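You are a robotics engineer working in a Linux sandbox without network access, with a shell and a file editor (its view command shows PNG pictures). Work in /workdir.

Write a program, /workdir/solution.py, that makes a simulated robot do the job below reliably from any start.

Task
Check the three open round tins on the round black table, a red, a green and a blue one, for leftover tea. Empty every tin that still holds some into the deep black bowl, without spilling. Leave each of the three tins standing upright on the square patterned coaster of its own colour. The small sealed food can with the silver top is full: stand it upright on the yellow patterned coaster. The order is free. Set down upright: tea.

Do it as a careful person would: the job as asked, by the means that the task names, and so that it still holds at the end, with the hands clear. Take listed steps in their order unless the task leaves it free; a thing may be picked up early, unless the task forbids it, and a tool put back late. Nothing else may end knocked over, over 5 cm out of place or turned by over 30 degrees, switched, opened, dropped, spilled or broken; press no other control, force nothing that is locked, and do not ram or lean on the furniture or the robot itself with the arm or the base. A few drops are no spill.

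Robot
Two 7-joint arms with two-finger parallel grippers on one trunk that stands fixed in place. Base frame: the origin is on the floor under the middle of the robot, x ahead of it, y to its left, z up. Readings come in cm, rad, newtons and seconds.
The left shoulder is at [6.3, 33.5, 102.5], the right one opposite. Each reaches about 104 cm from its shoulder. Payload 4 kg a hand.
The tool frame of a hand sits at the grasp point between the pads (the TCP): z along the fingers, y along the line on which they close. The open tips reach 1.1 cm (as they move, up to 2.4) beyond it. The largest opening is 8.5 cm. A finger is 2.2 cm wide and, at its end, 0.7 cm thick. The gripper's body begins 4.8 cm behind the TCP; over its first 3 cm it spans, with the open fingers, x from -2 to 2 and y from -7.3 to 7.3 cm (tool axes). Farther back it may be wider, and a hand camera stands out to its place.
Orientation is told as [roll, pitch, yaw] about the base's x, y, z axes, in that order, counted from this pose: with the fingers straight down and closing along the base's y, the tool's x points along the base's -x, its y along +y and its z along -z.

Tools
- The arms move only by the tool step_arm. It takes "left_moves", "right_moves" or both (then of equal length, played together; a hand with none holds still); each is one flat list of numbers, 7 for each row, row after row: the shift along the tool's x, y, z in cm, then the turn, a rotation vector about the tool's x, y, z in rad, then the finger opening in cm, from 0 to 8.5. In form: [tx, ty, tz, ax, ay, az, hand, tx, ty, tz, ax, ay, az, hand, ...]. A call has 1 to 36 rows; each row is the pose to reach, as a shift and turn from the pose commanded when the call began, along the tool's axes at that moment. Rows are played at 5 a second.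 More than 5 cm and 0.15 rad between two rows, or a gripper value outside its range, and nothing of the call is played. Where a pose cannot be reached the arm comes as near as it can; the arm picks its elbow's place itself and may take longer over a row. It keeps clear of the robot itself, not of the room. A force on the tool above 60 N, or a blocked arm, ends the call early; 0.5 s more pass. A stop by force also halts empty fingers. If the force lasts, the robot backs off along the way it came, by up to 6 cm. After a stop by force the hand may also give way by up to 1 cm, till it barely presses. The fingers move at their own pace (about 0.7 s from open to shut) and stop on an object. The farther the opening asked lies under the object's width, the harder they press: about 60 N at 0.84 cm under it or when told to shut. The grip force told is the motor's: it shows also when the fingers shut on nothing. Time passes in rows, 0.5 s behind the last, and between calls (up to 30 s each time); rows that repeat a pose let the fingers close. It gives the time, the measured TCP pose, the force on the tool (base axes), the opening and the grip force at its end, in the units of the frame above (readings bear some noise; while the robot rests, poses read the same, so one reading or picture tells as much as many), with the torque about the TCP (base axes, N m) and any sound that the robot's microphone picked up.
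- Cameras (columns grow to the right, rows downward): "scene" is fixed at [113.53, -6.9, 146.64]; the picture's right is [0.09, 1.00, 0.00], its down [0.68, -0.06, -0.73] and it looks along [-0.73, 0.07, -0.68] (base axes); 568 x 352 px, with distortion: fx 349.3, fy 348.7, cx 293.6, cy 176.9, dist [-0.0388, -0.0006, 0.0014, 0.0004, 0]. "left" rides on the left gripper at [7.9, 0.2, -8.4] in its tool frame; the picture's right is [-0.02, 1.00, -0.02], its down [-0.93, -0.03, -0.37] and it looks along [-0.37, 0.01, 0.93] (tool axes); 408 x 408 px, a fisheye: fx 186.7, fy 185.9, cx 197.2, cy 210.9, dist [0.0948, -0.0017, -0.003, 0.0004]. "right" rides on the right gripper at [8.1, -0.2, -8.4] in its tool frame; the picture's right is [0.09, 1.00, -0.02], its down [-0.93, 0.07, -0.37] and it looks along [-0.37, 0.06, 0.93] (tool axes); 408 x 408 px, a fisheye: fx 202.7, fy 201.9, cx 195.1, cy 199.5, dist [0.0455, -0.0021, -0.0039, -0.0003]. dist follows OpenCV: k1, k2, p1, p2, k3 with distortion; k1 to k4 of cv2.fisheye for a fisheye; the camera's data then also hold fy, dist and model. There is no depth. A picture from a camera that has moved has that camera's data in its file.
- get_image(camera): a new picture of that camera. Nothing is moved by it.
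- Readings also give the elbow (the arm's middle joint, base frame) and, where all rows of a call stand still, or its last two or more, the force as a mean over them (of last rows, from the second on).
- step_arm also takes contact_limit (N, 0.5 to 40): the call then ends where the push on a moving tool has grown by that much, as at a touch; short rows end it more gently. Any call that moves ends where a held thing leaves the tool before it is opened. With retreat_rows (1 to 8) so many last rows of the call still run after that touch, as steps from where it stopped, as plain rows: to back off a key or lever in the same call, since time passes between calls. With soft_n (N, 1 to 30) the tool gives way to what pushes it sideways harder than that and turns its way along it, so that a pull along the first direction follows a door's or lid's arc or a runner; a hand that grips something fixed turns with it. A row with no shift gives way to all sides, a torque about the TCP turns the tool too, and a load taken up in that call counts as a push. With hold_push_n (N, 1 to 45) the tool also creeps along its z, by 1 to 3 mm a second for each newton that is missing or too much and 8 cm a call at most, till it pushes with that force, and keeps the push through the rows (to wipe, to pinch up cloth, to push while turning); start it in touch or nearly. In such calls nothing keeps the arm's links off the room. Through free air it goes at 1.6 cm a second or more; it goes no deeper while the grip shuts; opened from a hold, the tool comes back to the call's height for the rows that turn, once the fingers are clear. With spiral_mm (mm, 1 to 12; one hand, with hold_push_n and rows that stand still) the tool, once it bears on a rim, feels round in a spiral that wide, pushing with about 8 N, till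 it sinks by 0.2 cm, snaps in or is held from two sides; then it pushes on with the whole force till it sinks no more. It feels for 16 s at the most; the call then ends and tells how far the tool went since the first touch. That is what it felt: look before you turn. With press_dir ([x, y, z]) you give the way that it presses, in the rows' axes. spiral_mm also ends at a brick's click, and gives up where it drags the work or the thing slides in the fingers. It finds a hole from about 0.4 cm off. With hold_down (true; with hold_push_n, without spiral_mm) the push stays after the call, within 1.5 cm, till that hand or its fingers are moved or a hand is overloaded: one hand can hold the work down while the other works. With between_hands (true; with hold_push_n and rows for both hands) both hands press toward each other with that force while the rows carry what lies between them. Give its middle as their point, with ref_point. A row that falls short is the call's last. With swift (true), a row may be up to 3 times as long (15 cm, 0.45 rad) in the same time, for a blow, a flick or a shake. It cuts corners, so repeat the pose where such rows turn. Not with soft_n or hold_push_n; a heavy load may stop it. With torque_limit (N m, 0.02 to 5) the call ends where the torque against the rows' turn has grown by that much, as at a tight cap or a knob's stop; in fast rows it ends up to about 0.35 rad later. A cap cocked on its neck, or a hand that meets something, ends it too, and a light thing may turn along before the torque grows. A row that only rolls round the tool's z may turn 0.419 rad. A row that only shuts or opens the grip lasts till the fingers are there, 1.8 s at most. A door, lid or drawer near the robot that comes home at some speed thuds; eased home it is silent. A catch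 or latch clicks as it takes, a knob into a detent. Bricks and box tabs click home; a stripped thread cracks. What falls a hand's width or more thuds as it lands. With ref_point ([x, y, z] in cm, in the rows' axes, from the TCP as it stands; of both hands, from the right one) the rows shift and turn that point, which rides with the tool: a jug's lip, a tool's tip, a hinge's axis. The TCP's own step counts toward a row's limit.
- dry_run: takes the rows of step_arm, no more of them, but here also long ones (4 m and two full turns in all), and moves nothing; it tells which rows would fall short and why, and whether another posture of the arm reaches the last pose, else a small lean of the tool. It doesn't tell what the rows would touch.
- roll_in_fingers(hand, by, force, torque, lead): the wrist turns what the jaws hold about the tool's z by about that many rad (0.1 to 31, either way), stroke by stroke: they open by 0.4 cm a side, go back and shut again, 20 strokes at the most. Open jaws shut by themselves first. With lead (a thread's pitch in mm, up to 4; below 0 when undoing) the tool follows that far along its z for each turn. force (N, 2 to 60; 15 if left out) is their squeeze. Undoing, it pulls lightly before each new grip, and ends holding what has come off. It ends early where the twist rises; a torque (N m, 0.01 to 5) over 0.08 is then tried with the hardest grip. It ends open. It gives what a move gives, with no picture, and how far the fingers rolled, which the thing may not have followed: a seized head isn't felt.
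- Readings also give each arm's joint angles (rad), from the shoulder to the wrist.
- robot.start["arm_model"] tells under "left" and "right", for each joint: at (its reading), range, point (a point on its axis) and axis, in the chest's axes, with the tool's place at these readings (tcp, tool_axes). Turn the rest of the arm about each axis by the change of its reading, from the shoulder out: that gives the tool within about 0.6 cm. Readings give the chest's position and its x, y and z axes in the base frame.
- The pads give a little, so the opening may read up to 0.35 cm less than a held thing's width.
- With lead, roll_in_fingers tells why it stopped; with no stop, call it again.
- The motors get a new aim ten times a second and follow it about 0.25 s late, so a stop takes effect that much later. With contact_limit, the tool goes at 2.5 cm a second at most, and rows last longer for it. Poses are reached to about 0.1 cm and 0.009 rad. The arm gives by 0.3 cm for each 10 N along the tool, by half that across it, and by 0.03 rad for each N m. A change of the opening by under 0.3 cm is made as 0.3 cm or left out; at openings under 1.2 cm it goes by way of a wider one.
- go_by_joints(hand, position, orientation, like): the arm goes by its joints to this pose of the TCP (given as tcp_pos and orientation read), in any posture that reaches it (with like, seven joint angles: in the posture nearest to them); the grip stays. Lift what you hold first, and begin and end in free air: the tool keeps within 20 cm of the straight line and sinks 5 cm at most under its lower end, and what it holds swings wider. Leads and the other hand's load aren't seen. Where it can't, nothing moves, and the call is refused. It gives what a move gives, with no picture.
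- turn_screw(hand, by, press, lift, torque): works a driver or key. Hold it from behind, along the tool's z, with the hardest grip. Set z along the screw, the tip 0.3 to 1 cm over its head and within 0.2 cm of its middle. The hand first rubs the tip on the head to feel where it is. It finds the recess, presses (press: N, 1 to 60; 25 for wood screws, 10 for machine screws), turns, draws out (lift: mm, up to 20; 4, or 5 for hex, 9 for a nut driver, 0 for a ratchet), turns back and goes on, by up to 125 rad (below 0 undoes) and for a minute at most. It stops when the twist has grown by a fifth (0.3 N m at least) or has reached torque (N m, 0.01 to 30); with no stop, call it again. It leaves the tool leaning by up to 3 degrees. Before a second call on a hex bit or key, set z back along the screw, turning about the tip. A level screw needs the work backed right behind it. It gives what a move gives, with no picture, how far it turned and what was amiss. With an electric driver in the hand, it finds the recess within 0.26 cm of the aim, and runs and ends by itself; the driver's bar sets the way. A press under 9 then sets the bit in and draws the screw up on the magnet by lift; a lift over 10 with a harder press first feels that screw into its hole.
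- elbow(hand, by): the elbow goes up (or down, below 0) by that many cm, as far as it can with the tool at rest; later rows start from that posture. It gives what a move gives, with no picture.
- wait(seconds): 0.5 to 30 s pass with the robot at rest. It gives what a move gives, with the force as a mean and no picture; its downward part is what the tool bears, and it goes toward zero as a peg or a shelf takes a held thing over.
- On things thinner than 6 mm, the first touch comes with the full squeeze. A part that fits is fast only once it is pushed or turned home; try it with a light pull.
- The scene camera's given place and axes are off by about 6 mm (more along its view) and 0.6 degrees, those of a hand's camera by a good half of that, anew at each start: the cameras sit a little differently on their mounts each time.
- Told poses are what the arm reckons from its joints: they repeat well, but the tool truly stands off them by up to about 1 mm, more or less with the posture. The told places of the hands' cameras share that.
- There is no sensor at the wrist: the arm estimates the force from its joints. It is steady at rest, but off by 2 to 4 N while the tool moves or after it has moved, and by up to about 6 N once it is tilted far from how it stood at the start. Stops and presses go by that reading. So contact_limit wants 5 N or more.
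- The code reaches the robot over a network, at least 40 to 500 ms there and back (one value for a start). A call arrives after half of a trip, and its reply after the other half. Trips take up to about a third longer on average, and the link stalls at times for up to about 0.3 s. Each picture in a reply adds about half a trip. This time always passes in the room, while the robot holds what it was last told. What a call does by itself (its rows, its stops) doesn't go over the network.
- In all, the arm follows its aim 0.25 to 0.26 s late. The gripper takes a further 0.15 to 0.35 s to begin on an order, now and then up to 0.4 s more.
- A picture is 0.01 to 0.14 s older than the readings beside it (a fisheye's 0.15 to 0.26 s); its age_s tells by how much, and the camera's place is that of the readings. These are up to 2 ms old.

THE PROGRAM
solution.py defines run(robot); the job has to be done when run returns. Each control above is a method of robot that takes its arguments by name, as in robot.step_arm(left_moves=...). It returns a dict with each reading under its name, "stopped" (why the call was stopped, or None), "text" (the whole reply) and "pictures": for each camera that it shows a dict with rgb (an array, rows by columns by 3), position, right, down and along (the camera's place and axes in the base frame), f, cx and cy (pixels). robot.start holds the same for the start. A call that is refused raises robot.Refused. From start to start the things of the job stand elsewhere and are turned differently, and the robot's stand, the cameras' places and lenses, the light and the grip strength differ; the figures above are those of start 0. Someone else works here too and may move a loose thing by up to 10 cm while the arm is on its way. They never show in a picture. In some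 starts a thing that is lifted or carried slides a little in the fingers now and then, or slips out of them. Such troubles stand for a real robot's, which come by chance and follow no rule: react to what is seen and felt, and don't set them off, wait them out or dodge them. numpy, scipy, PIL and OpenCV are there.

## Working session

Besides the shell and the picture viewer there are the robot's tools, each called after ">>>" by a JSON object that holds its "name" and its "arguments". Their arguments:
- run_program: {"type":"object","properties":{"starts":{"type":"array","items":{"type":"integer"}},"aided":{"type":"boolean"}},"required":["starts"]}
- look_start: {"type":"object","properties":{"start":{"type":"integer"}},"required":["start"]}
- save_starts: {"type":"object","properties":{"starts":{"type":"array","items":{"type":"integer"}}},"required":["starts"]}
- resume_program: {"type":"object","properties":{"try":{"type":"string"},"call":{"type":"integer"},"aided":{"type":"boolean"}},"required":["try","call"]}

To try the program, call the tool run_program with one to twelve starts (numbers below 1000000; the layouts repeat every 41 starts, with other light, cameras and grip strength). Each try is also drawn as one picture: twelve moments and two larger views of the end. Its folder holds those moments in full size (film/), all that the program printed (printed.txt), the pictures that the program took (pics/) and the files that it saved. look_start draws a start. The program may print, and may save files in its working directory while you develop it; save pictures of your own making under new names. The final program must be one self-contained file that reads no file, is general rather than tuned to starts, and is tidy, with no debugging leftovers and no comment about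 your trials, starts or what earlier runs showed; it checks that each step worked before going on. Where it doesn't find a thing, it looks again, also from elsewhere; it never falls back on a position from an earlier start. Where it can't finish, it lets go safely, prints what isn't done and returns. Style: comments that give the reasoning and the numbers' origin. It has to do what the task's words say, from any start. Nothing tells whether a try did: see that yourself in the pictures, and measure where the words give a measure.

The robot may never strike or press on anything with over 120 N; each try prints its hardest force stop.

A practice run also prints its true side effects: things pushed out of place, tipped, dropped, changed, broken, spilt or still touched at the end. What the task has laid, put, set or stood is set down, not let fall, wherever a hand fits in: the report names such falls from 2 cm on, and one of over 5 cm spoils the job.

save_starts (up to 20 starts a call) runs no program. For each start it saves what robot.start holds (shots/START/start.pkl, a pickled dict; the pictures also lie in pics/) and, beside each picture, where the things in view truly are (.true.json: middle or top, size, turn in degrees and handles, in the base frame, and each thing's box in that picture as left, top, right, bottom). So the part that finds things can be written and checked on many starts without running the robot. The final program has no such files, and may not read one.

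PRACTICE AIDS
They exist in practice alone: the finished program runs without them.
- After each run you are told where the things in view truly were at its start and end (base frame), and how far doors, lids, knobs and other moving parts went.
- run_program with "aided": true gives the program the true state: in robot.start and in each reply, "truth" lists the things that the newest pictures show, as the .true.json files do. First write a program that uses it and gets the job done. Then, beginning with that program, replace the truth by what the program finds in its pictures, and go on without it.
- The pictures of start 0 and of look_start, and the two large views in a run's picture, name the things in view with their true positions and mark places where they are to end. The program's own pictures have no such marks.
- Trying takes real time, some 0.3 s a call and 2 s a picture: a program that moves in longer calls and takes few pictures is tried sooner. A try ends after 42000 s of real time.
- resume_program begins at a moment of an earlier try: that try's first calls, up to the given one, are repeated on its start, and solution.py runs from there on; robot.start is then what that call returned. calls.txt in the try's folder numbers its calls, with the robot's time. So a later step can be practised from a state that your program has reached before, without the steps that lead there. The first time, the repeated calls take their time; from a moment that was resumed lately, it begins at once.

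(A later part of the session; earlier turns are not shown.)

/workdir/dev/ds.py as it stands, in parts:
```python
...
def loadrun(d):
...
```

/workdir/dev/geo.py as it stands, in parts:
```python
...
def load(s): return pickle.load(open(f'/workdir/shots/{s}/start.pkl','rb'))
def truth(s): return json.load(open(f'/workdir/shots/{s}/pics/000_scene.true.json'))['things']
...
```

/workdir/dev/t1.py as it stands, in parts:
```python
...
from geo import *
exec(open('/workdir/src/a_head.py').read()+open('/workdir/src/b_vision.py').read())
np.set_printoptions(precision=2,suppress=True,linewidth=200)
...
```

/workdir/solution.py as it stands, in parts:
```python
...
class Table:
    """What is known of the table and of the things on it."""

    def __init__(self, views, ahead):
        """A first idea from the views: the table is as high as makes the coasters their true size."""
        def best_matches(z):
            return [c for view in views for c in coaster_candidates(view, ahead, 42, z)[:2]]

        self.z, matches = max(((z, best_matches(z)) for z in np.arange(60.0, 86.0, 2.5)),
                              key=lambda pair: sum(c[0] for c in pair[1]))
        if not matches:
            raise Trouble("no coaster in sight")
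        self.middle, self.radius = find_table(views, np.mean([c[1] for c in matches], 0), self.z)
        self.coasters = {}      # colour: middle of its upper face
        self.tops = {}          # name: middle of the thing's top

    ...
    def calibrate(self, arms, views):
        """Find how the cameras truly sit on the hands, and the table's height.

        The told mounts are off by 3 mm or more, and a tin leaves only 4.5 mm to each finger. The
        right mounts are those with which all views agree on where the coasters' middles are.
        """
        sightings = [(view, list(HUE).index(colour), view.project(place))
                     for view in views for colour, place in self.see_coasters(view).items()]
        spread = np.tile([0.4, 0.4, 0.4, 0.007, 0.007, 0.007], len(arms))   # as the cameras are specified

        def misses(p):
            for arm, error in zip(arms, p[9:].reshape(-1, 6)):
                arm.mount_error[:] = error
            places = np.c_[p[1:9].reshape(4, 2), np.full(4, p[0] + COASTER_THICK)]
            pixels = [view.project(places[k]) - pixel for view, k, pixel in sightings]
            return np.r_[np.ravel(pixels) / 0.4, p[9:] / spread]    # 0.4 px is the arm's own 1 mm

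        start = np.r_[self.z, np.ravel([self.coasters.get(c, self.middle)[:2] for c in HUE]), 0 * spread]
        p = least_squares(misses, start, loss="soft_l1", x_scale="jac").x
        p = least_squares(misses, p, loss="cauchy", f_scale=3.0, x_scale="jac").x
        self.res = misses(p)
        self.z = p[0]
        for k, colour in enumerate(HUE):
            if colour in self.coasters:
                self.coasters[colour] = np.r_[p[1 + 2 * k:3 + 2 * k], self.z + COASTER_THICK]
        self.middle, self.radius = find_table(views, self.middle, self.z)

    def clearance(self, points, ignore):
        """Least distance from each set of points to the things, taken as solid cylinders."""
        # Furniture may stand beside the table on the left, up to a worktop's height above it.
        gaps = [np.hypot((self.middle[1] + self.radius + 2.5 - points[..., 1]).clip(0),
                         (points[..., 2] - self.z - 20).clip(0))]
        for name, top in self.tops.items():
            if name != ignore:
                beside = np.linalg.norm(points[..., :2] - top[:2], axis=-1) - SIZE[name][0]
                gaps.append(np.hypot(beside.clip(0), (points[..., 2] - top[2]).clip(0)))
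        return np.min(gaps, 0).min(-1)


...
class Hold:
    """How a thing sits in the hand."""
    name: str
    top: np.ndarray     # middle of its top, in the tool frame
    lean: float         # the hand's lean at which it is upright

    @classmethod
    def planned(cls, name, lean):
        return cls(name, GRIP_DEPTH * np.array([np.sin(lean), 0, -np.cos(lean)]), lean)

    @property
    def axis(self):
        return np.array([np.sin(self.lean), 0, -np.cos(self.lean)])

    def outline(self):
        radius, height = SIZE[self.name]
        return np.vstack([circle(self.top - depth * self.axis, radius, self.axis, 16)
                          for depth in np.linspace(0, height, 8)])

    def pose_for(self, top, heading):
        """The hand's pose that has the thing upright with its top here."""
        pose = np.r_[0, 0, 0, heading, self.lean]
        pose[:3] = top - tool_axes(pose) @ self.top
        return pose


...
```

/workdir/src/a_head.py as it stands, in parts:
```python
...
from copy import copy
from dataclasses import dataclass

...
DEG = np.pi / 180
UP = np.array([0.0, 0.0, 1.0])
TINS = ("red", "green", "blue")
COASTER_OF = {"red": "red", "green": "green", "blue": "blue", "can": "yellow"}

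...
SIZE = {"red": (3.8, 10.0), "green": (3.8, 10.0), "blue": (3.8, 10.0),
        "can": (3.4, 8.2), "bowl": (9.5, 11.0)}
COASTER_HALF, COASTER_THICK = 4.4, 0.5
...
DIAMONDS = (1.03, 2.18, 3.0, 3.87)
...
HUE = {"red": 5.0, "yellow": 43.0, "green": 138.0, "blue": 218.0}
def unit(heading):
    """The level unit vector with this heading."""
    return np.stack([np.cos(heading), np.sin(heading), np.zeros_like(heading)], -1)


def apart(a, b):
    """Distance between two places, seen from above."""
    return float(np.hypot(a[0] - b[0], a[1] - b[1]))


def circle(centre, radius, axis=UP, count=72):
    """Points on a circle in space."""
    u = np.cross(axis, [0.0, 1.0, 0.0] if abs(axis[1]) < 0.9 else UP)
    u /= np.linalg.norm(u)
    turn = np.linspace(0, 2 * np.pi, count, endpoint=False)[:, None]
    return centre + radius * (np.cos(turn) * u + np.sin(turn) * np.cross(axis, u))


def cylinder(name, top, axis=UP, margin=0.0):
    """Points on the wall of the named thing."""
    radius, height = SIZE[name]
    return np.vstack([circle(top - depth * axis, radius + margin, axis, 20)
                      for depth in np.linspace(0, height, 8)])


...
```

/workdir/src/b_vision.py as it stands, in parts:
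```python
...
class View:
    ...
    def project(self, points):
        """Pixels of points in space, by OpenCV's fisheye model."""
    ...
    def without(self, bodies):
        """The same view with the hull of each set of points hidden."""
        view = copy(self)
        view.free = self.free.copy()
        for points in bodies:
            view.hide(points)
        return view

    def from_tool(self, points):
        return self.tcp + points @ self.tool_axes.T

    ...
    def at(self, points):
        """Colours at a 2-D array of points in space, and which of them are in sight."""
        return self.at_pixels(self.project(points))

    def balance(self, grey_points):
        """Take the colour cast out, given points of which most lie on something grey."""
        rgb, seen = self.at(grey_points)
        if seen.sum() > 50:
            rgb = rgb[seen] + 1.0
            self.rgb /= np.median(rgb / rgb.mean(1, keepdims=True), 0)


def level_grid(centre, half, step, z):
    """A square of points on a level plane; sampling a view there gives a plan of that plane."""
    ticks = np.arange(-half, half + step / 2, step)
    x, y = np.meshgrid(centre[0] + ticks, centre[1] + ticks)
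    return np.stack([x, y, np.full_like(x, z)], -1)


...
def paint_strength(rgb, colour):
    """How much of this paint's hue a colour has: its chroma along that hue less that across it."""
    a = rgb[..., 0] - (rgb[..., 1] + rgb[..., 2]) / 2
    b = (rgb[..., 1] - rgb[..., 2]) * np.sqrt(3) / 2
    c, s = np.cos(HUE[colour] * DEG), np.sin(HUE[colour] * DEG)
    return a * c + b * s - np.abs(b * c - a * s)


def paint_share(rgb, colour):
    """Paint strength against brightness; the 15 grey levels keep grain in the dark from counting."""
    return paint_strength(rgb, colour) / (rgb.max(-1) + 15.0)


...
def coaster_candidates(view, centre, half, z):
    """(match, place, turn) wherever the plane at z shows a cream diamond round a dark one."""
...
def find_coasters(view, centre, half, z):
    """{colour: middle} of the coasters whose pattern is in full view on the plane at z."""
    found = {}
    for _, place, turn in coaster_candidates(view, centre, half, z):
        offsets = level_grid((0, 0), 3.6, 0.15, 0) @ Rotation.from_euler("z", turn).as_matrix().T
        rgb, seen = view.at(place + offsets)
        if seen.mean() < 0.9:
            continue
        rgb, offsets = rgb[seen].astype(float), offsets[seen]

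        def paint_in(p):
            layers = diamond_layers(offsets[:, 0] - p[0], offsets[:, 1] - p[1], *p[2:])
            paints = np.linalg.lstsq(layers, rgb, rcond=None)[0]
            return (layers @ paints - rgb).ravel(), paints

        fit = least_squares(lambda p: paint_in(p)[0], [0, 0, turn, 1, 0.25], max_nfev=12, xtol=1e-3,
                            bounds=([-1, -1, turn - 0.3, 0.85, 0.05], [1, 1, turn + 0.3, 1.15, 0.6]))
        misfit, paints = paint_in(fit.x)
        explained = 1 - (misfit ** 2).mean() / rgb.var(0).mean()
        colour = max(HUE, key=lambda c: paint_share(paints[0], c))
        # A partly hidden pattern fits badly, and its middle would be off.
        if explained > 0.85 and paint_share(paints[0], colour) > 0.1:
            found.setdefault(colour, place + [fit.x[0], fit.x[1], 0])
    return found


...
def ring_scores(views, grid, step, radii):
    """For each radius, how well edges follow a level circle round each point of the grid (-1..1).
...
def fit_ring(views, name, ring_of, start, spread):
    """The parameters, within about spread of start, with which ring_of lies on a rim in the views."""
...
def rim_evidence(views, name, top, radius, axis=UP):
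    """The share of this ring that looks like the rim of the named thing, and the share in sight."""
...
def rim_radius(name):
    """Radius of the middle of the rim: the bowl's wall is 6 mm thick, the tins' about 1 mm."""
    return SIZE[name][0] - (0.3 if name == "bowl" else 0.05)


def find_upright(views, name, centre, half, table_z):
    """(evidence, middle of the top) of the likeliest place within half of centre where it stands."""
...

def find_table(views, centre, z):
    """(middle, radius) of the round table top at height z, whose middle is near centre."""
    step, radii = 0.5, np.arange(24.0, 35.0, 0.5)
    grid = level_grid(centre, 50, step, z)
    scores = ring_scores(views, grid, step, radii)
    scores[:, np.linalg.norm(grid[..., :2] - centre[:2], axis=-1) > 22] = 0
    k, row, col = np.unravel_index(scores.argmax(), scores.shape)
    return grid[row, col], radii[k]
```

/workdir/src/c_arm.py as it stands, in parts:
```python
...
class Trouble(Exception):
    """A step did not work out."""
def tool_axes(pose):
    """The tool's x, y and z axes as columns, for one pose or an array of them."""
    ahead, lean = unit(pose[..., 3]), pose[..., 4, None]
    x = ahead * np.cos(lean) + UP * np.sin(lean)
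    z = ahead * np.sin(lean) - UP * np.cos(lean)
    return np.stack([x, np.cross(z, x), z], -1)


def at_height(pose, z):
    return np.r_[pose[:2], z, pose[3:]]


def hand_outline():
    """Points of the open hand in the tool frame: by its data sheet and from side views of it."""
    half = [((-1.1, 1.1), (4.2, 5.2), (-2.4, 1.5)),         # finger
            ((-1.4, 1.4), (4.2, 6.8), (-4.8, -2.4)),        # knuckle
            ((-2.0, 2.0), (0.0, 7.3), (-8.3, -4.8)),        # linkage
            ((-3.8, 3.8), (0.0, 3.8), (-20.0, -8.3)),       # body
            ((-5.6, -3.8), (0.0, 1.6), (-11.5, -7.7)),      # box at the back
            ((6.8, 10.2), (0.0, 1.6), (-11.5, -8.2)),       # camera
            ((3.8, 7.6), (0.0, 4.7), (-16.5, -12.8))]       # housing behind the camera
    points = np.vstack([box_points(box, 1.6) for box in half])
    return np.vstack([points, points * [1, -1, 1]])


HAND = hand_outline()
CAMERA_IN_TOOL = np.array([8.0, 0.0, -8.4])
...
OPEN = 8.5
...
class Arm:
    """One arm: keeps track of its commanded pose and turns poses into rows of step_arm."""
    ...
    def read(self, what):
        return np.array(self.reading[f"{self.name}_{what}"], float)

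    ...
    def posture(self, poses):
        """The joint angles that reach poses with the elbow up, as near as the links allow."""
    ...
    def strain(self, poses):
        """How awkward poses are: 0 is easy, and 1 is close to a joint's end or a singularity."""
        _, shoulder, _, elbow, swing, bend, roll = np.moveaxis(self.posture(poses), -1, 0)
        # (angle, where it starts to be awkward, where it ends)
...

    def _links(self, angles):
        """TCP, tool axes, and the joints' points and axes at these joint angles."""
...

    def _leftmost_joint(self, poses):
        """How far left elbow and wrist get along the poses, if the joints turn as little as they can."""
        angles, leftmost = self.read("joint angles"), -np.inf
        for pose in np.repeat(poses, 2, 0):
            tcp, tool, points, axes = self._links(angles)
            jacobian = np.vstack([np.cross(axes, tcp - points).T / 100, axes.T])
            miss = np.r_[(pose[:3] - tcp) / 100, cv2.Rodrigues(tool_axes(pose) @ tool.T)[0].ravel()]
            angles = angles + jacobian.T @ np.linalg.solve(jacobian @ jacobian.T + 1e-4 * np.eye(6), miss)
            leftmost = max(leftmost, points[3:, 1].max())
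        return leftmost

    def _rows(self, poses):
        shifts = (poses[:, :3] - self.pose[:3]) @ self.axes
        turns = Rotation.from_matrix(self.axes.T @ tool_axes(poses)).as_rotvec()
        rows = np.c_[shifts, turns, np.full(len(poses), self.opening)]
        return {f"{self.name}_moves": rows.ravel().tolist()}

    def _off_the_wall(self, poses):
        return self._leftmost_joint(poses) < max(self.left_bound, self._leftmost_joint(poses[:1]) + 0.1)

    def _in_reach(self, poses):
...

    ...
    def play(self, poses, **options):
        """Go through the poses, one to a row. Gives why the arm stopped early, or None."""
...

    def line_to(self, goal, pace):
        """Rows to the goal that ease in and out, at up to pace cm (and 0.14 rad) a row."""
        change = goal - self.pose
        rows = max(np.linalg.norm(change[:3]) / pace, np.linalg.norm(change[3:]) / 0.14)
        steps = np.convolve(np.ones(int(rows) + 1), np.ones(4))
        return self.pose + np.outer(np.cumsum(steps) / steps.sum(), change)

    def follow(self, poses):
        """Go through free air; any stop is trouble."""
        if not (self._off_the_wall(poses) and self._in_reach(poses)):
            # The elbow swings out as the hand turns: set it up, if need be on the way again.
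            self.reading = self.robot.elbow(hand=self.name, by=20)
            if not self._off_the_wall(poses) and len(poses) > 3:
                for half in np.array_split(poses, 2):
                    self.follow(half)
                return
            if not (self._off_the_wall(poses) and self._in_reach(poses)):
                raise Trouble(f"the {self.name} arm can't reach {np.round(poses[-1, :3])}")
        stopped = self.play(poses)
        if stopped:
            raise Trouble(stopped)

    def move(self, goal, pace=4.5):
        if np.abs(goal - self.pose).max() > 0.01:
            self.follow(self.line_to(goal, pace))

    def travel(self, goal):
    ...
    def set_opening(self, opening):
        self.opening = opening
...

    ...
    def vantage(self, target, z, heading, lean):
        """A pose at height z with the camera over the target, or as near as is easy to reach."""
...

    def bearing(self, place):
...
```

View /workdir/runs/005_start3/film.png

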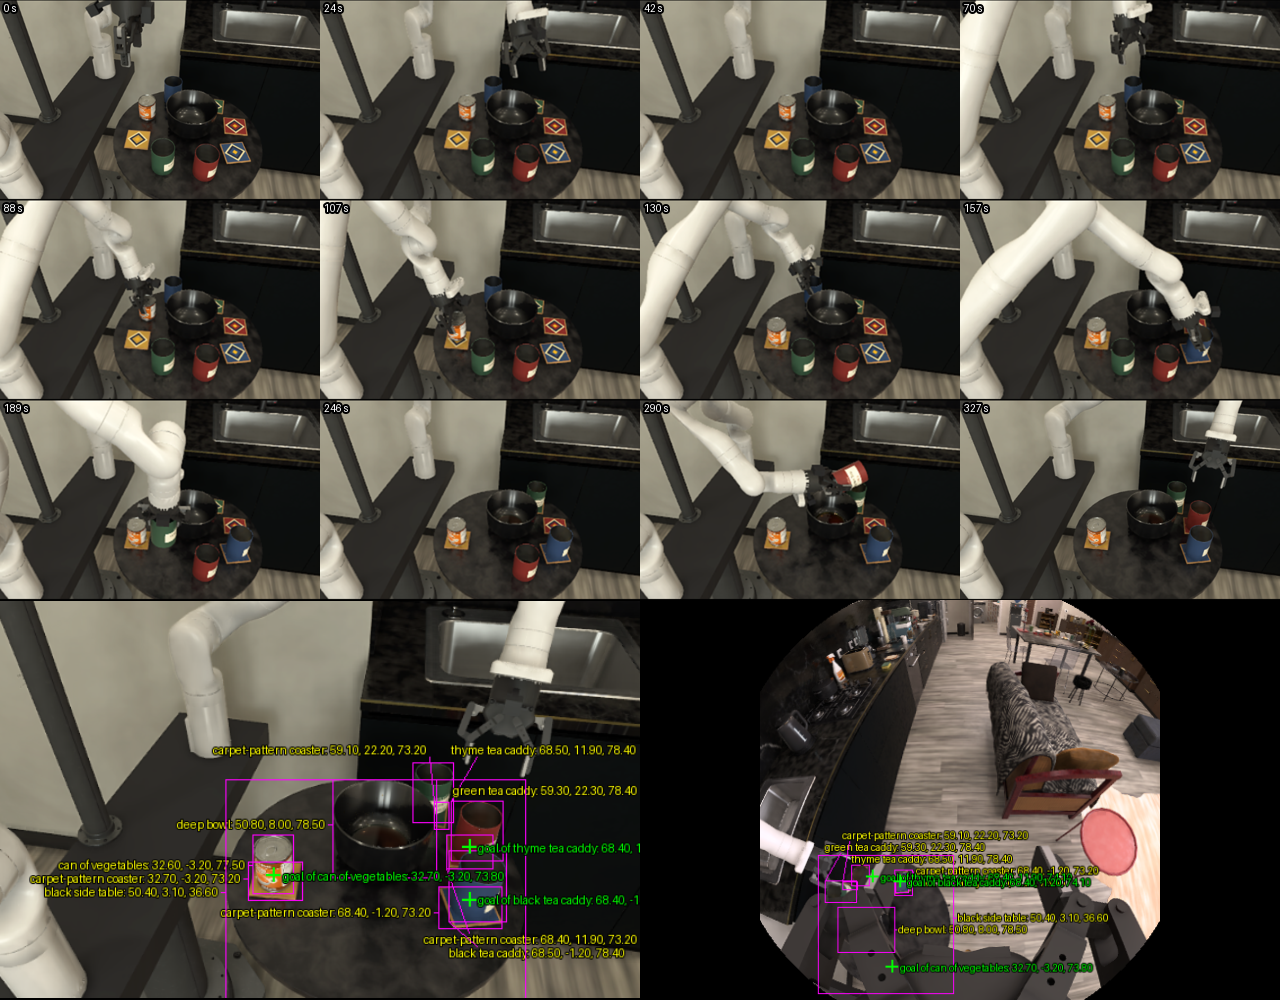

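```bash
cd /workdir && python3 - <<'E'
p='src/b_vision.py';s=open(p).read()
s=s.replace('''    """{colour: middle} of the coasters whose pattern is in full view on the plane at z."""''',
'''    """{colour: (middle, turn)} of the coasters whose pattern is in full view on the plane at z."""''')
s=s.replace('''            found.setdefault(colour, place + [fit.x[0], fit.x[1], 0])
    return found
''','''            found.setdefault(colour, (place + [fit.x[0], fit.x[1], 0], fit.x[2]))
    return found


def coaster_shows(view, colour, middle, turn):
    """Whether a coaster with something on it lies here, going by the paint of its corners."""
    square = level_grid((0, 0), COASTER_HALF + 1.8, 0.2, 0)
    side = np.abs(square).max(-1)
    rgb, seen = view.at(middle + square @ Rotation.from_euler("z", turn).as_matrix().T)
    corners = rgb[seen & (side < COASTER_HALF - 0.7) & (np.abs(square).sum(-1) > DIAMONDS[-1] + 0.6)]
    around = rgb[seen & (side > COASTER_HALF + 0.8)]
    if min(len(corners), len(around)) < 15 or (paint_share(corners, colour) > 0.1).mean() < 0.6:
        return False
    return (paint_strength(around, colour) > np.median(paint_strength(corners, colour)) / 2).mean() < 0.1
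''')
s=s.replace('''def find_table(views''','''def holds_tea(view, name, top, axis=UP):
    """Whether brown shows in place of the tin's bare grey floor; None if the floor is out of sight."""
    radius, height = SIZE[name]
    floor = np.vstack([circle(top - (height - 0.3) * axis, k * radius, axis, 24)
                       for k in np.linspace(0.15, 0.75, 5)])
    sight = floor - view.eye
    at_mouth = view.eye + sight * ((top - view.eye) @ axis / (sight @ axis))[:, None]
    rgb, seen = view.at(floor[None])
    seen = seen[0] & (np.linalg.norm(at_mouth - top, axis=1) < 0.8 * radius)
    if seen.mean() < 0.4:
        return None
    rgb = rgb[0, seen]
    warmth = (rgb[:, 0] - rgb[:, 1:].mean(1)) / (rgb.mean(1) + 10)     # tea has about 0.3, metal 0
    return bool(np.percentile(warmth, 70) > 0.09)


def find_table(views''')
open(p,'w').write(s)

p='src/c_arm.py';s=open(p).read()
a=s.index('    def _leftmost_joint');b=s.index('    def _rows')
s=s[:a]+'''    def rehearse(self, angles, poses):
        """Go through poses in thought, as the arm does: turning the joints as little as it can.

        Gives the angles at the end, how near a joint gets to its end, and how far left a joint gets.
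        """
        low, high = np.transpose(self.model["range"])
        slack, leftmost = np.inf, -np.inf
        for pose, aim in zip(poses, tool_axes(poses)):
            for _ in range(2):
                tcp, tool, points, axes = self._links(angles)
                jacobian = np.vstack([np.cross(axes, tcp - points).T / 100, axes.T])
                miss = np.r_[(pose[:3] - tcp) / 100, cv2.Rodrigues(aim @ tool.T)[0].ravel()]
                angles = angles + jacobian.T @ np.linalg.solve(jacobian @ jacobian.T + 1e-4 * np.eye(6), miss)
            slack = min(slack, *(angles - low), *(high - angles))
            leftmost = max(leftmost, points[3:, 1].max())
        return angles, slack, leftmost

'''+s[b:]
s=s.replace('''        return self._leftmost_joint(poses) < max(self.left_bound, self._leftmost_joint(poses[:1]) + 0.1)
''','''        now, later = (self.rehearse(self.read("joint angles"), part)[2] for part in (poses[:1], poses))
        return later < max(self.left_bound, now + 0.1)
''')
a=s.index('    def line_to');b=s.index('    def follow')
s=s[:a]+s[b:]
s=s.replace('''def hand_outline''','''def line(start, goal, pace=4.5):
    """Rows from one pose to another that ease in and out, at up to pace cm (and 0.14 rad) a row."""
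    change = goal - start
    rows = max(np.linalg.norm(change[:3]) / pace, np.linalg.norm(change[3:]) / 0.14)
    steps = np.convolve(np.ones(int(rows) + 1), np.ones(4))
    return start + np.outer(np.cumsum(steps) / steps.sum(), change)


def hand_outline''')
s=s.replace('''            self.follow(self.line_to(goal, pace))
''','''            self.follow(line(self.pose, goal, pace))

    def feel(self, goal, pace, force):
        """Go toward the goal until the hand bears on something with this force. Tells whether it did."""
        poses = line(self.pose, goal, pace)
        if not self._in_reach(poses):
            raise Trouble(f"the {self.name} arm can't reach {np.round(goal[:3])}")
        stopped = self.play(poses, contact_limit=force)
        if stopped and "as much as was asked" not in stopped:
            raise Trouble(stopped)
        return bool(stopped)
''')
open(p,'w').write(s)
E
cat > src/d_table.py <<'E'
# ------------------------------------------------------------------------------- the table

SURE = 0.5      # rim evidence: a true rim seen from above gets 0.6 to 1, a look-alike under 0.45
CARRY = 22.5    # TCP over the table at which a held tin's foot clears the bowl by 4 cm


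class Table:
    """What is known of the table and of the things on it."""

    def __init__(self, views, ahead):
        """A first idea from the views: the table is as high as makes the coasters their true size."""
        def best_matches(z):
            return [c for view in views for c in coaster_candidates(view, ahead, 42, z)[:2]]

        self.z, matches = max(((z, best_matches(z)) for z in np.arange(60.0, 86.0, 2.5)),
                              key=lambda pair: sum(c[0] for c in pair[1]))
        if not matches:
            raise Trouble("no coaster in sight")
        self.middle, self.radius = find_table(views, np.mean([c[1] for c in matches], 0), self.z)
        self.coasters = {}      # colour: middle of its upper face
        self.coaster_turns = {}
        self.tops = {}          # name: middle of the thing's top
        self.tea = {}           # name: whether the tin held tea when last looked into

    def balanced(self, view):
        view.balance(level_grid(self.middle, 0.7 * self.radius, 1.0, self.z))
        return view

    def see_coasters(self, view):
        """Note the coasters that are in full view, and give their colours."""
        found = find_coasters(view, self.middle, self.radius + 3, self.z + COASTER_THICK)
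        for colour, (middle, turn) in found.items():
            self.coasters[colour], self.coaster_turns[colour] = middle, turn
        return list(found)

    def see(self, view, name, near=None):
        """Note where the thing stands, and what a tin holds, if the view shows it. Tells whether so."""
        # It may have been moved by 10 cm since it was last seen.
        evidence, top = find_upright([view], name, self.tops[name] if near is None else near, 14, self.z)
        if evidence < SURE or apart(top, self.middle) > self.radius + 1:
            return False
        self.tops[name] = top
        self.see_tea(view, name, top)
        return True

    def see_tea(self, view, name, top, axis=UP):
        tea = holds_tea(view, name, top, axis) if name in TINS else False
        if tea is not None:
            self.tea[name] = tea

    def see_others(self, view, but):
        """Keep up with whatever else the view shows steeply enough to place it well."""
        for name, top in self.tops.items():
            in_sight = view.at(circle(top, SIZE[name][0])[None])[1].mean()
            if name != but and in_sight > 0.5 and apart(top, view.eye) < 1.3 * (view.eye[2] - top[2]):
                self.see(view, name)

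    def on_coaster(self, view, name):
        """Whether the view shows the thing upright, and its coaster under it."""
        colour = COASTER_OF[name]
        if colour not in self.coasters or name not in self.tops or not self.see(view, name):
            return False
        beside = view.without([cylinder(other, top, margin=0.3) for other, top in self.tops.items()])
        return (apart(self.tops[name], self.coasters[colour]) < 1.2
                and coaster_shows(beside, colour, self.coasters[colour], self.coaster_turns[colour]))

    def calibrate(self, arms, views):
        """Find how the cameras truly sit on the hands, and the table's height.

        The told mounts are off by 3 mm or more, and a tin leaves only 4.5 mm to each finger. The
        right mounts are those with which all views agree on where the coasters' middles are.
        """
        sightings = [(view, list(HUE).index(colour), view.project(self.coasters[colour]))
                     for view in views for colour in self.see_coasters(view)]
        spread = np.tile([0.4, 0.4, 0.4, 0.007, 0.007, 0.007], len(arms))   # as the cameras are specified

        def misses(p):
            for arm, error in zip(arms, p[9:].reshape(-1, 6)):
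                arm.mount_error[:] = error
            places = np.c_[p[1:9].reshape(4, 2), np.full(4, p[0] + COASTER_THICK)]
            pixels = [view.project(places[k]) - pixel for view, k, pixel in sightings]
            return np.r_[np.ravel(pixels) / 0.4, p[9:] / spread]    # 0.4 px is the arm's own 1 mm

        start = np.r_[self.z, np.ravel([self.coasters.get(c, self.middle)[:2] for c in HUE]), 0 * spread]
        p = least_squares(misses, start, loss="soft_l1", x_scale="jac").x
        p = least_squares(misses, p, loss="cauchy", f_scale=3.0, x_scale="jac").x
        misses(p)       # leaves the cameras with the fitted mounts
        self.z = p[0]
        for k, colour in enumerate(HUE):
            if colour in self.coasters:
                self.coasters[colour] = np.r_[p[1 + 2 * k:3 + 2 * k], self.z + COASTER_THICK]
        self.middle, self.radius = find_table(views, self.middle, self.z)

    def goal(self, name):
        """Where the thing's top is to end."""
        return self.coasters[COASTER_OF[name]] + SIZE[name][1] * UP

    def high(self, pose):
        return at_height(pose, self.z + CARRY)

    def clearance(self, points, ignore):
        """Least distance from each set of points to the things, taken as solid cylinders."""
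        # Furniture may stand beside the table on the left, up to a worktop's height above it.
        gaps = [np.hypot((self.middle[1] + self.radius + 2.5 - points[..., 1]).clip(0),
                         (points[..., 2] - self.z - 20).clip(0))]
        for name, top in self.tops.items():
            if name != ignore:
                beside = np.linalg.norm(points[..., :2] - top[:2], axis=-1) - SIZE[name][0]
                gaps.append(np.hypot(beside.clip(0), (points[..., 2] - top[2]).clip(0)))
        return np.min(gaps, 0).min(-1)


# ------------------------------------------------------------------------------- the held thing

GRIP_DEPTH = 2.6        # TCP under the rim: the pads bear fully, and the rim stays clear of the palm


@dataclass
class Hold:
    """How a thing sits in the hand."""
    name: str
    top: np.ndarray     # middle of its top, in the tool frame
    lean: float         # the hand's lean at which it is upright
    radius: float       # of its rim

    @classmethod
    def planned(cls, name, lean):
        return cls(name, GRIP_DEPTH * np.array([np.sin(lean), 0, -np.cos(lean)]), lean, rim_radius(name))

    @property
    def axis(self):
        return np.array([np.sin(self.lean), 0, -np.cos(self.lean)])

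    @property
    def ahead(self):
        """The thing's own level direction toward the camera's side, in the tool frame."""
        return np.array([np.cos(self.lean), 0, np.sin(self.lean)])

    def outline(self, margin=0.0):
        return cylinder(self.name, self.top, self.axis, margin)

    def pose_for(self, top, heading):
        """The hand's pose that has the thing upright with its top here."""
        pose = np.r_[0, 0, 0, heading, self.lean]
        pose[:3] = top - tool_axes(pose) @ self.top
        return pose

    def fitted(self, view):
        """(evidence, hold) for the rim that the view shows next to this one."""
        def moved(p):
            return replace(self, top=p[:3], lean=p[3])

        hold = moved(fit_ring([view], self.name,
                              lambda p: view.from_tool(circle(p[:3], self.radius, moved(p).axis)),
                              [*self.top, self.lean], np.array([0.3, 0.3, 0.3, 3 * DEG])))
        return rim_evidence([view], self.name, view.from_tool(hold.top), self.radius,
                            view.tool_axes @ hold.axis)[0], hold

    def guesses(self, view):
        """Holds that the view suggests, should the thing have slid or turned between the pads."""
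        eye = (view.eye - view.tcp) @ view.tool_axes
        scales = np.arange(0.76, 1.1, 0.02)     # of the rim's look, as it slides 3 cm away or 1 cm nearer
        found = []
        for turn in np.arange(-32, 33, 8) * DEG:
            turned = replace(self, lean=self.lean + turn)
            grid = self.top + level_grid((0, 0), 7.5, 0.1, 0) @ [turned.ahead, [0, 1, 0], turned.axis]
            scores = ring_scores([view], view.from_tool(grid), 0.1, scales * self.radius)
            scores *= np.abs(grid[..., 1]) < 0.5        # the fingers keep it centred between them
            k, row, col = np.unravel_index(scores.argmax(), scores.shape)
            found.append((scores.max(), replace(turned, top=eye + (grid[row, col] - eye) / scales[k])))
        return [hold for _, hold in sorted(found, key=lambda pair: -pair[0])[:3]]

    def as_seen(self, view):
        """The hold as the view shows it, or this one if the view is unclear."""
        fits = [self.fitted(view)]
        if fits[0][0] < 0.7:
            fits += [guess.fitted(view) for guess in self.guesses(view)]
        evidence, hold = max(fits, key=lambda fit: fit[0])
        return hold if evidence > 0.35 else self


E
cat > src/e_plan.py <<'E'
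# ------------------------------------------------------------------------------- planning

TURNS = np.arange(-110, 111, 10) * DEG      # headings to try, from the bearing of the place
POUR_TILT = 110 * DEG   # a straight wall drains just past level
PEEK_LEAN = 5 * DEG     # at this lean the camera looks straight down, past whatever the hand holds
TOO_DEAR = 10.0


def penalty(share):
    """Cost of using up this share of a margin: mild below 1, prohibitive beyond."""
    return np.maximum(share, 0) ** 2 + TOO_DEAR * (share > 1)


def in_space(poses, points):
    """Points given in the tool frame, for each of the poses."""
    return poses[..., None, :3] + points @ np.swapaxes(tool_axes(poses), -1, -2)


def stances(table, arm, hold, top):
    """For each of TURNS, the pose that holds a thing standing with its top here, and its cost."""
    poses = np.array([hold.pose_for(top, arm.bearing(top) + turn) for turn in TURNS])
    room = table.clearance(in_space(poses, HAND), hold.name)
    tight = (3.0 - room) / 2.3      # 3 cm of room is plenty, 0.7 cm the least
    # The elbow swings out the way the wrist does, and on the left there may be a wall.
    wrist_y = poses[:, 1] - arm.hand_length * tool_axes(poses)[:, 1, 2]
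    wide = (wrist_y - table.middle[1] - table.radius + 4) / 10
    return poses, penalty(tight) + penalty(arm.strain(poses)) + penalty(wide)


def tipping_poses(table, arm, hold, turn, tilts):
    """Poses that tip the held tin toward the camera's side, its lip 5 cm over the bowl's middle.

    Tipped that way the fingers stay out of the stream. The heading starts at turn from the arm's
    bearing and swings round, so that the wrist ends on the robot's side of the bowl, in reach.
    """
    bowl = table.tops["bowl"]
    headings = np.interp(tilts, [0, 70 * DEG], [arm.bearing(bowl) + turn, arm.inward * 150 * DEG])
    poses = np.c_[np.zeros((len(tilts), 3)), headings, hold.lean - tilts]
    # The stream carries on a little, so the lip stays short of the middle.
    lip = hold.top + hold.radius * hold.ahead
    poses[:, :3] = bowl - 1.5 * unit(headings) + 5 * UP - tool_axes(poses) @ lip
    return poses


def lowered(table, hold, poses, room=2.0):
    """The poses at the least heights that leave tin and hand that much room over all else."""
    points = in_space(poses, np.vstack([HAND, hold.outline()]))
    lifts = [np.where(np.linalg.norm(points[..., :2] - top[:2], axis=-1) < SIZE[name][0] + 1.5,
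                      top[2] - points[..., 2], -np.inf).max(-1)
             for name, top in table.tops.items() if name != hold.name]
    return poses + np.outer(np.max(lifts, 0) + room, [0, 0, 1, 0, 0])


@dataclass
class Plan:
    """How a thing is to be taken to its coaster."""
    name: str
    pour: bool
    arm: Arm
    lean: float
    pick_turn: float
    put_turn: float

    def pick_pose(self, table):
        top = np.r_[table.tops[self.name][:2], table.z + SIZE[self.name][1]]
        return Hold.planned(self.name, self.lean).pose_for(top, self.arm.bearing(top) + self.pick_turn)

    def put_pose(self, table, hold):
        top = table.goal(self.name)
        return hold.pose_for(top, self.arm.bearing(top) + self.put_turn)

    def peek_pose(self, table, aside=(0, 0, 0)):
        top = table.goal(self.name)
        return self.arm.vantage(top + aside, table.z + CARRY + 1,
                                self.arm.bearing(top) + self.put_turn, PEEK_LEAN)

    def way_out(self, table):
        """The poses from over the thing's place to the end of the pour, if there is one."""
        start = table.high(self.pick_pose(table))
        if not self.pour:
            return start[None]
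        tipping = tipping_poses(table, self.arm, Hold.planned(self.name, self.lean), self.pick_turn,
                                np.linspace(0, POUR_TILT, 36))
        return np.vstack([line(start, tipping[0]), tipping])

    def way_home(self, table):
        """The poses from there to the coaster."""
        hold = Hold.planned(self.name, self.lean)
        parts = [tipping_poses(table, self.arm, hold, self.put_turn, np.linspace(POUR_TILT, 0, 36))
                 if self.pour else self.way_out(table)]
        put = self.put_pose(table, hold)
        for pose in (self.peek_pose(table), table.high(put), put):
            parts.append(line(parts[-1][-1], pose))
        return np.vstack(parts)


def sketch_plans(table, arm, name, pour):
    """(cost, plan) for every lean and pair of headings, judged with the elbow up all the way."""
    for lean in np.arange(20 if pour else 5, 41, 5) * DEG:
        hold = Hold.planned(name, lean)
        picks, pick_costs = stances(table, arm, hold, table.tops[name])
        puts, put_costs = stances(table, arm, hold, table.goal(name))
        if pour:
            ways = np.array([tipping_poses(table, arm, hold, turn, np.linspace(0, POUR_TILT, 24))
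                             for turn in TURNS])
        else:
            ways = np.linspace(picks[:, None], puts[None], 9, axis=2)
            ways[..., 2] = table.z + CARRY
        way_costs = penalty(arm.strain(ways).max(-1)) + 0.02 * np.ptp(ways[..., 3], axis=-1)
        costs = np.add.outer(pick_costs, put_costs)
        costs += np.add.outer(way_costs, way_costs) if pour else way_costs
        # With more lean the camera sees into the tin, and the lip gets lower over the bowl.
        costs += (0.3 if pour else 0.05) * ((lean - 35 * DEG) / (15 * DEG)) ** 2
        for (i, j), cost in np.ndenumerate(costs):
            yield cost, Plan(name, pour, arm, lean, TURNS[i], TURNS[j])


def choose_plan(table, arms, name, failed):
    """The best plan for a thing, preferably unlike the failed ones.

    The elbow drifts while the arm follows rows, so the best sketches are rehearsed joint by joint.
    """
    def dislike(plan):
        return sum(0.3 + 0.3 * (abs(plan.pick_turn - other.pick_turn) < 25 * DEG)
                   + 0.3 * (abs(plan.put_turn - other.put_turn) < 25 * DEG)
                   for other in failed if other.name == name and other.arm is plan.arm)

    def rehearsed(arm, angles, poses):
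        angles, slack, leftmost = arm.rehearse(angles, poses)
        return angles, penalty((0.4 - slack) / 0.35) + penalty((leftmost - arm.left_bound + 3) / 3)

    sketches = sorted(((cost + dislike(plan), plan) for arm in arms
                       for cost, plan in sketch_plans(table, arm, name, table.tea[name])),
                      key=lambda pair: pair[0])
    best_cost, best, outward, budget = TOO_DEAR, None, {}, 200
    for cost, plan in sketches:
        if cost + 0.1 > best_cost or budget <= 0:
            break
        grasp = (plan.arm.name, plan.lean, plan.pick_turn)
        if grasp not in outward:
            way = plan.way_out(table)
            outward[grasp] = rehearsed(plan.arm, plan.arm.posture(way[0]), way)
            budget -= 1
        angles, extra = outward[grasp]
        if cost + extra + 0.1 < best_cost:
            cost += extra + rehearsed(plan.arm, angles, plan.way_home(table))[1]
            budget -= 1
            if cost < best_cost:
                best_cost, best = cost, plan
    if best is None:
        raise Trouble("there is no room or reach to move it")
    best.info = (best_cost, sketches[0][0], budget)
    return best


E
git mv 2>/dev/null; mv src/e_job.py /tmp/e_job_old.py
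sed -i 's/^from dataclasses import dataclass/from dataclasses import dataclass, replace/' src/a_head.py
cat > dev/t2.py <<'E'
exec(open('/workdir/dev/ds.py').read())
NM=['red','bowl','c_red','green','c_green','blue','c_blue','can','c_yellow']
def setup(s):
    d=load(s);T=dict(zip(NM,truth(s)));z=T['bowl']['foot_top_z'][0]
    rb=types.SimpleNamespace(start=d);arms=[Arm(rb,h) for h in('left','right')]
    tb=Table.__new__(Table);tb.z=z;tb.radius=28
    tb.middle=find_table([a.view(d) for a in arms],np.array(T['bowl']['centre']),z)[0]
    tb.tops={n:np.r_[T[n]['centre'][:2],T[n]['foot_top_z'][1]] for n in SIZE}
    tb.coasters={c:np.r_[T['c_'+c]['centre'][:2],z+.5] for c in HUE}
    tb.tea=dict(red=True,green=True,blue=False,can=False)
    for a in arms: a.left_bound=max(a.left_bound,tb.middle[1]+43)
    return tb,arms
if __name__=='__main__':
  for s in range(0,20):
    tb,arms=setup(s);tb.tea['blue']=len(sys.argv)>1
    o=f'{s:2d} ';t0=time.time()
    for n in ('can','blue','green','red'):
        try:
            p=choose_plan(tb,arms,n,[])
            o+=f'| {n[0]} {p.info[0]:4.2f}/{p.info[1]:4.2f}/{200-p.info[2]:<3d} {p.arm.name[0]} l{p.lean/DEG:2.0f} {p.pick_turn/DEG:4.0f} {p.put_turn/DEG:4.0f} '
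        except Trouble: o+=f'| {n} NONE '
        tb.tops[n]=tb.goal(n)
    print(o,round(time.time()-t0,1))
E
python3 dev/t2.py
```

```text
 0 | c 0.07/0.07/2   l l20   50   60 | b 0.16/0.16/2   r l30  -70   10 | g 0.15/0.14/2   l l35   50   40 | r 0.17/0.17/2   l l30  -50   30  0.7
 1 | c 0.09/0.09/2   l l15   60   40 | b 0.18/0.18/2   l l25   40   10 | g 0.27/0.27/2   r l30   60   50 | r 0.31/0.31/2   r l25   90   60  0.7
 2 | c 0.23/0.23/2   l l15  -50  -60 | b 0.04/0.04/2   r l25  -30  -40 | g 0.79/0.79/2   l l30  -40   30 | r 0.84/0.84/2   l l20  -10    0  0.7
 3 | c 0.09/0.09/2   r l20  -80  -70 | b 0.01/0.01/2   r l30  -70  -20 | g 0.49/0.49/2   r l20   70   10 | r 0.29/0.29/2   l l30  -60  -80  0.7
 4 | c 0.11/0.11/2   r l35  -60   10 | b 0.15/0.15/2   l l10  -40   30 | g 0.23/0.22/2   l l30   50   30 | r 0.04/0.04/2   r l35   70   50  0.7
 5 | c 0.17/0.17/2   l l10   60   30 | b 0.14/0.14/2   l l15  -40  -60 | g 0.22/0.20/11  l l30  -30  -30 | r 0.22/0.22/2   l l30  -20  -50  0.8
 6 | c 0.06/0.06/2   r l20  -70  -60 | b 0.15/0.15/2   l l10  -40  -60 | g 0.15/0.14/4   l l30  -90  -60 | r 0.04/0.04/2   r l35   60   50  0.7
 7 | c 0.06/0.06/2   r l20  -50  -10 | b 0.07/0.07/2   l l20   50   80 | g 0.46/0.13/81  l l25   60   10 | r 0.21/0.21/2   r l30   60   50  1.9
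 8 | c 0.10/0.10/2   l l15   70   30 | b 0.15/0.15/2   l l10  -20   30 | g 0.17/0.14/30  l l30  -80  -60 | r 0.04/0.04/2   r l35   70   50  1.1
 9 | c 0.11/0.11/2   l l15   60   40 | b 0.03/0.03/2   r l25  -50  -40 | g 0.63/0.63/2   l l20  -40   10 | r 0.65/0.65/2   r l35   40   40  0.7
10 | c 0.06/0.06/2   r l20  -60  -10 | b 0.03/0.03/2   r l30  -40  -50 | g 0.34/0.15/13  l l30   50   40 | r 0.20/0.20/2   r l25   60   50  0.8
11 | c 0.02/0.02/2   l l25   50   60 | b 0.37/0.37/2   l l30   30    0 | g 0.24/0.24/2   r l30   50   30 | r 0.39/0.39/2   r l30   50  -10  0.6
12 | c 0.07/0.07/2   l l20   60   40 | b 0.07/0.07/2   r l30  -40   20 | g 0.17/0.17/2   l l30   60   40 | r 0.06/0.06/2   r l35   60   60  0.6
13 | c 0.11/0.11/2   l l20   50    0 | b 0.05/0.05/2   r l30  -50  -20 | g 0.19/0.10/17  l l30   50  -20 | r 0.32/0.32/2   l l25   10   40  0.9
14 | c 0.05/0.05/2   r l30  -60  -10 | b 0.16/0.16/2   l l10    0   50 | g 0.53/0.53/2   l l20  -50    0 | r 0.15/0.15/2   l l30  -30  -60  0.7
15 | c 0.14/0.14/2   r l25  -40   20 | b 0.03/0.03/2   r l25    0   40 | g 0.46/0.40/2   l l25   40  -20 | r 0.25/0.25/2   r l25   50   70  0.7
16 | c 1.02/1.02/2   l l10 -110  -90 | b 0.05/0.05/2   r l25  -50  -50 | g 0.34/0.31/7   l l25  -80  -80 | r 0.05/0.05/2   r l35   60   60  0.7
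17 | c 1.76/1.76/2   l l15   60    0 | b 0.14/0.14/2   l l15   20   40 | g 0.52/0.52/2   l l30  -40   30 | r 0.46/0.33/10  l l30   50  -80  0.8
18 | c 0.04/0.04/2   l l25   50   60 | b 0.06/0.06/2   r l30  -40    0 | g 1.14/1.14/2   l l25  -30    0 | r 0.54/0.54/2   r l30   50  -10  0.6
19 | c 0.05/0.05/2   l l20   60   40 | b 0.05/0.05/2   l l25   40   10 | g 0.20/0.20/2   l l35   60   60 | r 0.22/0.22/2   r l40   40   50  0.6
```

```bash
cd /workdir && cat > src/f_job.py <<'E'
# ------------------------------------------------------------------------------- the job

ORDER = ("can", "blue", "green", "red")
HOVER = 14.0        # TCP over the table for the last look: the open fingers clear the bowl by 1.3 cm
SQUEEZE = 1.2       # under the nominal width: the full grip, even if the thing is 5 % slimmer
# Survey views for the calibration, which needs the hand turned and leant in many ways:
# (turn from the bearing in degrees, lean in degrees, height, cm beyond the middle, cm inward).
SURVEY = ((130, 0, 30, 0, 0), (80, 25, 20, 6, -4), (20, 30, 30, 8, 0), (-30, 5, 20, -4, 0),
          (-75, 15, 28, 0, 4))


class Job:
    def __init__(self, robot):
        self.robot = robot
        self.arms = [Arm(robot, "left"), Arm(robot, "right")]
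        self.arm = self.arms[0]     # the arm at work; the other one is parked
        self.table = None
        self.hold = None            # what the working hand holds
        self.taken_from = None      # the pose at which it was gripped
        self.failed = []            # plans that did not work out
        self.done = set()

    # ------------------------------------------------------------------- looking

    def rise(self):
        if self.table and self.arm.pose[2] < self.table.z + CARRY - 3:
            self.arm.move(self.table.high(self.arm.pose), 2.0 if self.hold else 3.0)

    def travel(self, arm, pose):
        """Bring an empty hand to a high pose, with the other arm out of its way."""
        self.rise()
        for other in self.arms:
            if other is not arm:
                other.travel(other.parking)
        self.arm = arm
        arm.travel(pose)

    def look(self):
        """A view from where the hand is. What it holds is measured anew, then left out of the view."""
        view = self.table.balanced(self.arm.look())
        if not self.hold:
            return view
        self.check_grip()
        hold = self.hold = self.hold.as_seen(view)
        if self.arm.pose[4] > hold.lean - 10 * DEG:
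            self.table.see_tea(view, hold.name, view.from_tool(hold.top), view.tool_axes @ hold.axis)
        return view.without([view.from_tool(hold.outline(0.2))])

    def look_down(self, place, turn=0.0):
        """A view from over a place, by the working arm unless the other gets clearly nearer."""
        def miss(choice):
            arm, pose = choice
            return apart(in_space(pose, CAMERA_IN_TOOL[None])[0], place) + 2 * (arm is not self.arm)

        self.travel(*min(((arm, arm.vantage(place, self.table.z + CARRY, arm.bearing(place) + turn, lean))
                          for arm in self.arms for lean in (15 * DEG, 35 * DEG)), key=miss))
        return self.look()

    def look_round(self, near):
        """Views from over a place, then from over all parts of the table."""
        near = self.table.middle if near is None else near
        yield self.look_down(near)
        for place in sorted(circle(self.table.middle, 0.62 * self.table.radius, count=7),
                            key=lambda place: apart(place, near)):
            yield self.look_down(place)

    def locate(self, name):
        """Find a thing standing upright, and look into it if it is a tin."""
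        table = self.table
        table.tea.pop(name, None)
        if not any(table.see(view, name, view.eye) for view in self.look_round(table.tops.get(name))):
            raise Trouble(f"{LABEL[name]} is nowhere to be seen standing")
        if name not in table.tea:
            table.see(self.look_down(table.tops[name]), name)
        table.tea.setdefault(name, True)    # tipping an empty tin does no harm

    def locate_coaster(self, colour):
        table = self.table
        if not any(colour in table.see_coasters(view) for view in self.look_round(table.coasters.get(colour))):
            raise Trouble(f"the {colour} coaster is nowhere to be seen")

    def survey(self):
        """Find the table, calibrate the cameras on the coasters, and see what stands where."""
        ahead = np.array([55.0, 0.0, 0.0])      # the middle of what both arms reach
        views = [arm.view(self.robot.start) for arm in self.arms]
        try:
            table = Table(views, ahead)
        except Trouble:
            for arm in self.arms:
                self.travel(arm, arm.vantage(ahead, arm.shoulder[2] + 10, arm.bearing(ahead), 20 * DEG))
                views.append(arm.look())
            table = Table(views, ahead)
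        self.table = table
        views = [table.balanced(view) for view in views]
        for arm in self.arms:
            out = arm.bearing(table.middle)
            for turn, lean, height, beyond, inward in SURVEY:
                place = table.middle + beyond * unit(out) + inward * unit(out + arm.inward * np.pi / 2)
                self.travel(arm, arm.vantage(place, table.z + height, out + arm.inward * turn * DEG, lean * DEG))
                views.append(self.look())
        table.calibrate(self.arms, views)
        for arm in self.arms:
            arm.left_bound = max(arm.left_bound, table.middle[1] + table.radius + 15)
        for name in SIZE:
            evidence, top = find_upright(views[-len(SURVEY):], name, table.middle, table.radius, table.z)
            if evidence > SURE:
                table.tops[name] = top
        table.tea["can"] = False

    # ------------------------------------------------------------------- handling

    def check_grip(self):
        """Fingers that have reached the opening they were told hold nothing."""
        if self.arm.read("opening") < self.arm.opening + 0.3:
            self.hold = None
            raise Trouble("it is not in the fingers")

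    def approach(self, name):
        """Hover over the thing with a plan that still suits what is seen from there."""
        table = self.table
        for _ in range(4):
            plan = choose_plan(table, self.arms, name, self.failed)
            pose, believed = plan.pick_pose(table), dict(table.tops)
            self.travel(plan.arm, table.high(pose))
            table.see_others(self.look(), None)
            self.arm.move(at_height(pose, table.z + HOVER), 3.0)
            if not table.see(self.look(), name):
                self.locate(name)
            elif (table.tea[name] == plan.pour
                  and all(apart(top, believed[other]) < 1.0 for other, top in table.tops.items())):
                return plan
        raise Trouble("things don't stay where they were seen")

    def pick_up(self, plan):
        table, arm, name = self.table, self.arm, plan.name
        pose = plan.pick_pose(table)
        arm.move(at_height(pose, arm.pose[2]))
        # The force estimate wanders by up to 4 N, so a touch begins at twice that.
        if arm.feel(pose, 1.0, 8) and arm.pose[2] > pose[2] + 0.5:
            raise Trouble("the hand met something on its way down")
        planned = Hold.planned(name, plan.lean)
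        hold = planned.as_seen(self.look())
        if hold is planned or np.linalg.norm(hold.top - planned.top) > 1.2:
            raise Trouble("it is not between the fingers")
        arm.set_opening(2 * SIZE[name][0] - SQUEEZE)
        self.hold, self.taken_from = hold, arm.pose
        self.check_grip()
        self.rise()
        self.look()
        if table.tea[name] and not plan.pour:
            raise Trouble("it holds tea after all")

    def pour(self, plan):
        """Tip the held tin over the bowl until its floor is seen bare."""
        table, arm, turn = self.table, self.arm, plan.pick_turn

        def way(turn, tilts, room=2.0):
            return lowered(table, self.hold, tipping_poses(table, arm, self.hold, turn, tilts), room)

        for end in (POUR_TILT, POUR_TILT + 10 * DEG):
            if self.hold.top @ self.hold.axis < GRIP_DEPTH / 2 or abs(self.hold.lean - plan.lean) > 15 * DEG:
                raise Trouble("it has slid too far in the fingers to be poured")
            # Tipped a little, the tin no longer hides the bowl, which may have been moved.
            for _ in range(3):
                believed = table.tops["bowl"]
                poses = way(turn, np.linspace(0, 20 * DEG, 11))
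                if apart(arm.pose, poses[-1]) > 1:
                    arm.move(table.high(poses[0]), 2.0)
                    arm.follow(np.vstack([line(arm.pose, poses[0], 1.0), poses]))
                if not table.see(self.look(), "bowl"):
                    self.lost = "bowl"
                    raise Trouble("the bowl is not where it was")
                if apart(table.tops["bowl"], believed) < 1.5:
                    break
            # 10 degrees a second keeps the tea from sloshing and its stream thin.
            poses = way(turn, np.r_[np.arange(20, 70, 2) * DEG, np.linspace(70 * DEG, end, 26)])
            arm.move(poses[0], 1.0)
            arm.follow(poses)
            self.robot.wait(seconds=2.0)
            # The way back leaves more room, in case the tin has slid meanwhile.
            turn, tilts = plan.put_turn, np.r_[np.linspace(end, 75 * DEG, 8), np.linspace(70 * DEG, 0, 36)]
            arm.follow(way(turn, tilts, np.interp(tilts, [70 * DEG, end], [4.0, 2.0])))
            self.look()
            if not table.tea[plan.name]:
                return
        raise Trouble("tea is left in it")

    def set_down(self, pose):
        """Lower the held thing from above this pose until it bears, let go, and draw back."""
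        arm = self.arm
        if apart(arm.pose, pose) > 1.5 or arm.pose[2] > pose[2] + 8:
            self.rise()
            arm.move(self.table.high(pose), 2.5)
        # It can't have slid by more than it is gripped, so the last 3 cm go by feel, at 1 cm a second.
        arm.move(at_height(pose, min(arm.pose[2], pose[2] + 3)), 2.0)
        if not arm.feel(at_height(pose, pose[2] - 1.5), 0.2, 6):
            raise Trouble("nothing bears it where it was to stand")
        if arm.pose[2] > pose[2] + 0.6:
            self.look()
            if in_space(arm.pose, self.hold.outline())[:, 2].min() > self.table.z + COASTER_THICK + 0.8:
                raise Trouble("it met something on its way down")
        self.table.tops[self.hold.name] = in_space(arm.pose, self.hold.top[None])[0]
        self.hold = None
        arm.set_opening(OPEN)
        self.rise()

    def put_on_coaster(self, plan):
        table, arm, colour = self.table, self.arm, COASTER_OF[plan.name]
        for aside in ((0, 0, 0), *circle(np.zeros(3), 8.0, count=4)):
            arm.move(plan.peek_pose(table, aside), 2.5)
            view = self.look()
            table.see_others(view, plan.name)
            if colour in table.see_coasters(view):
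                break
        else:
            del table.coasters[colour]
            raise Trouble(f"the {colour} coaster is covered or gone")
        pose = plan.put_pose(table, self.hold)
        if table.clearance(in_space(pose, np.vstack([HAND, self.hold.outline()])), plan.name) < 0.3:
            raise Trouble(f"there is no room at the {colour} coaster")
        self.set_down(pose)

    def confirm(self, name):
        """Whether the thing is seen standing on its coaster, and empty if it is a tin."""
        table = self.table
        if name not in table.tops or table.tea.get(name, True):
            return False
        # From straight above a tin hides its coaster, so look from either side along the bowl.
        round_bowl = np.cross(table.tops[name] - table.tops["bowl"], UP)
        round_bowl *= 9 / np.linalg.norm(round_bowl)
        return any(table.on_coaster(self.look_down(table.tops[name] + side * round_bowl), name)
                   for side in (1, -1)) and not table.tea[name]

    def handle(self, name):
        """Take one thing to its coaster, by way of the bowl if it holds tea."""
        table = self.table
        if COASTER_OF[name] not in table.coasters:
            self.locate_coaster(COASTER_OF[name])
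        if "bowl" not in table.tops:
            self.locate("bowl")
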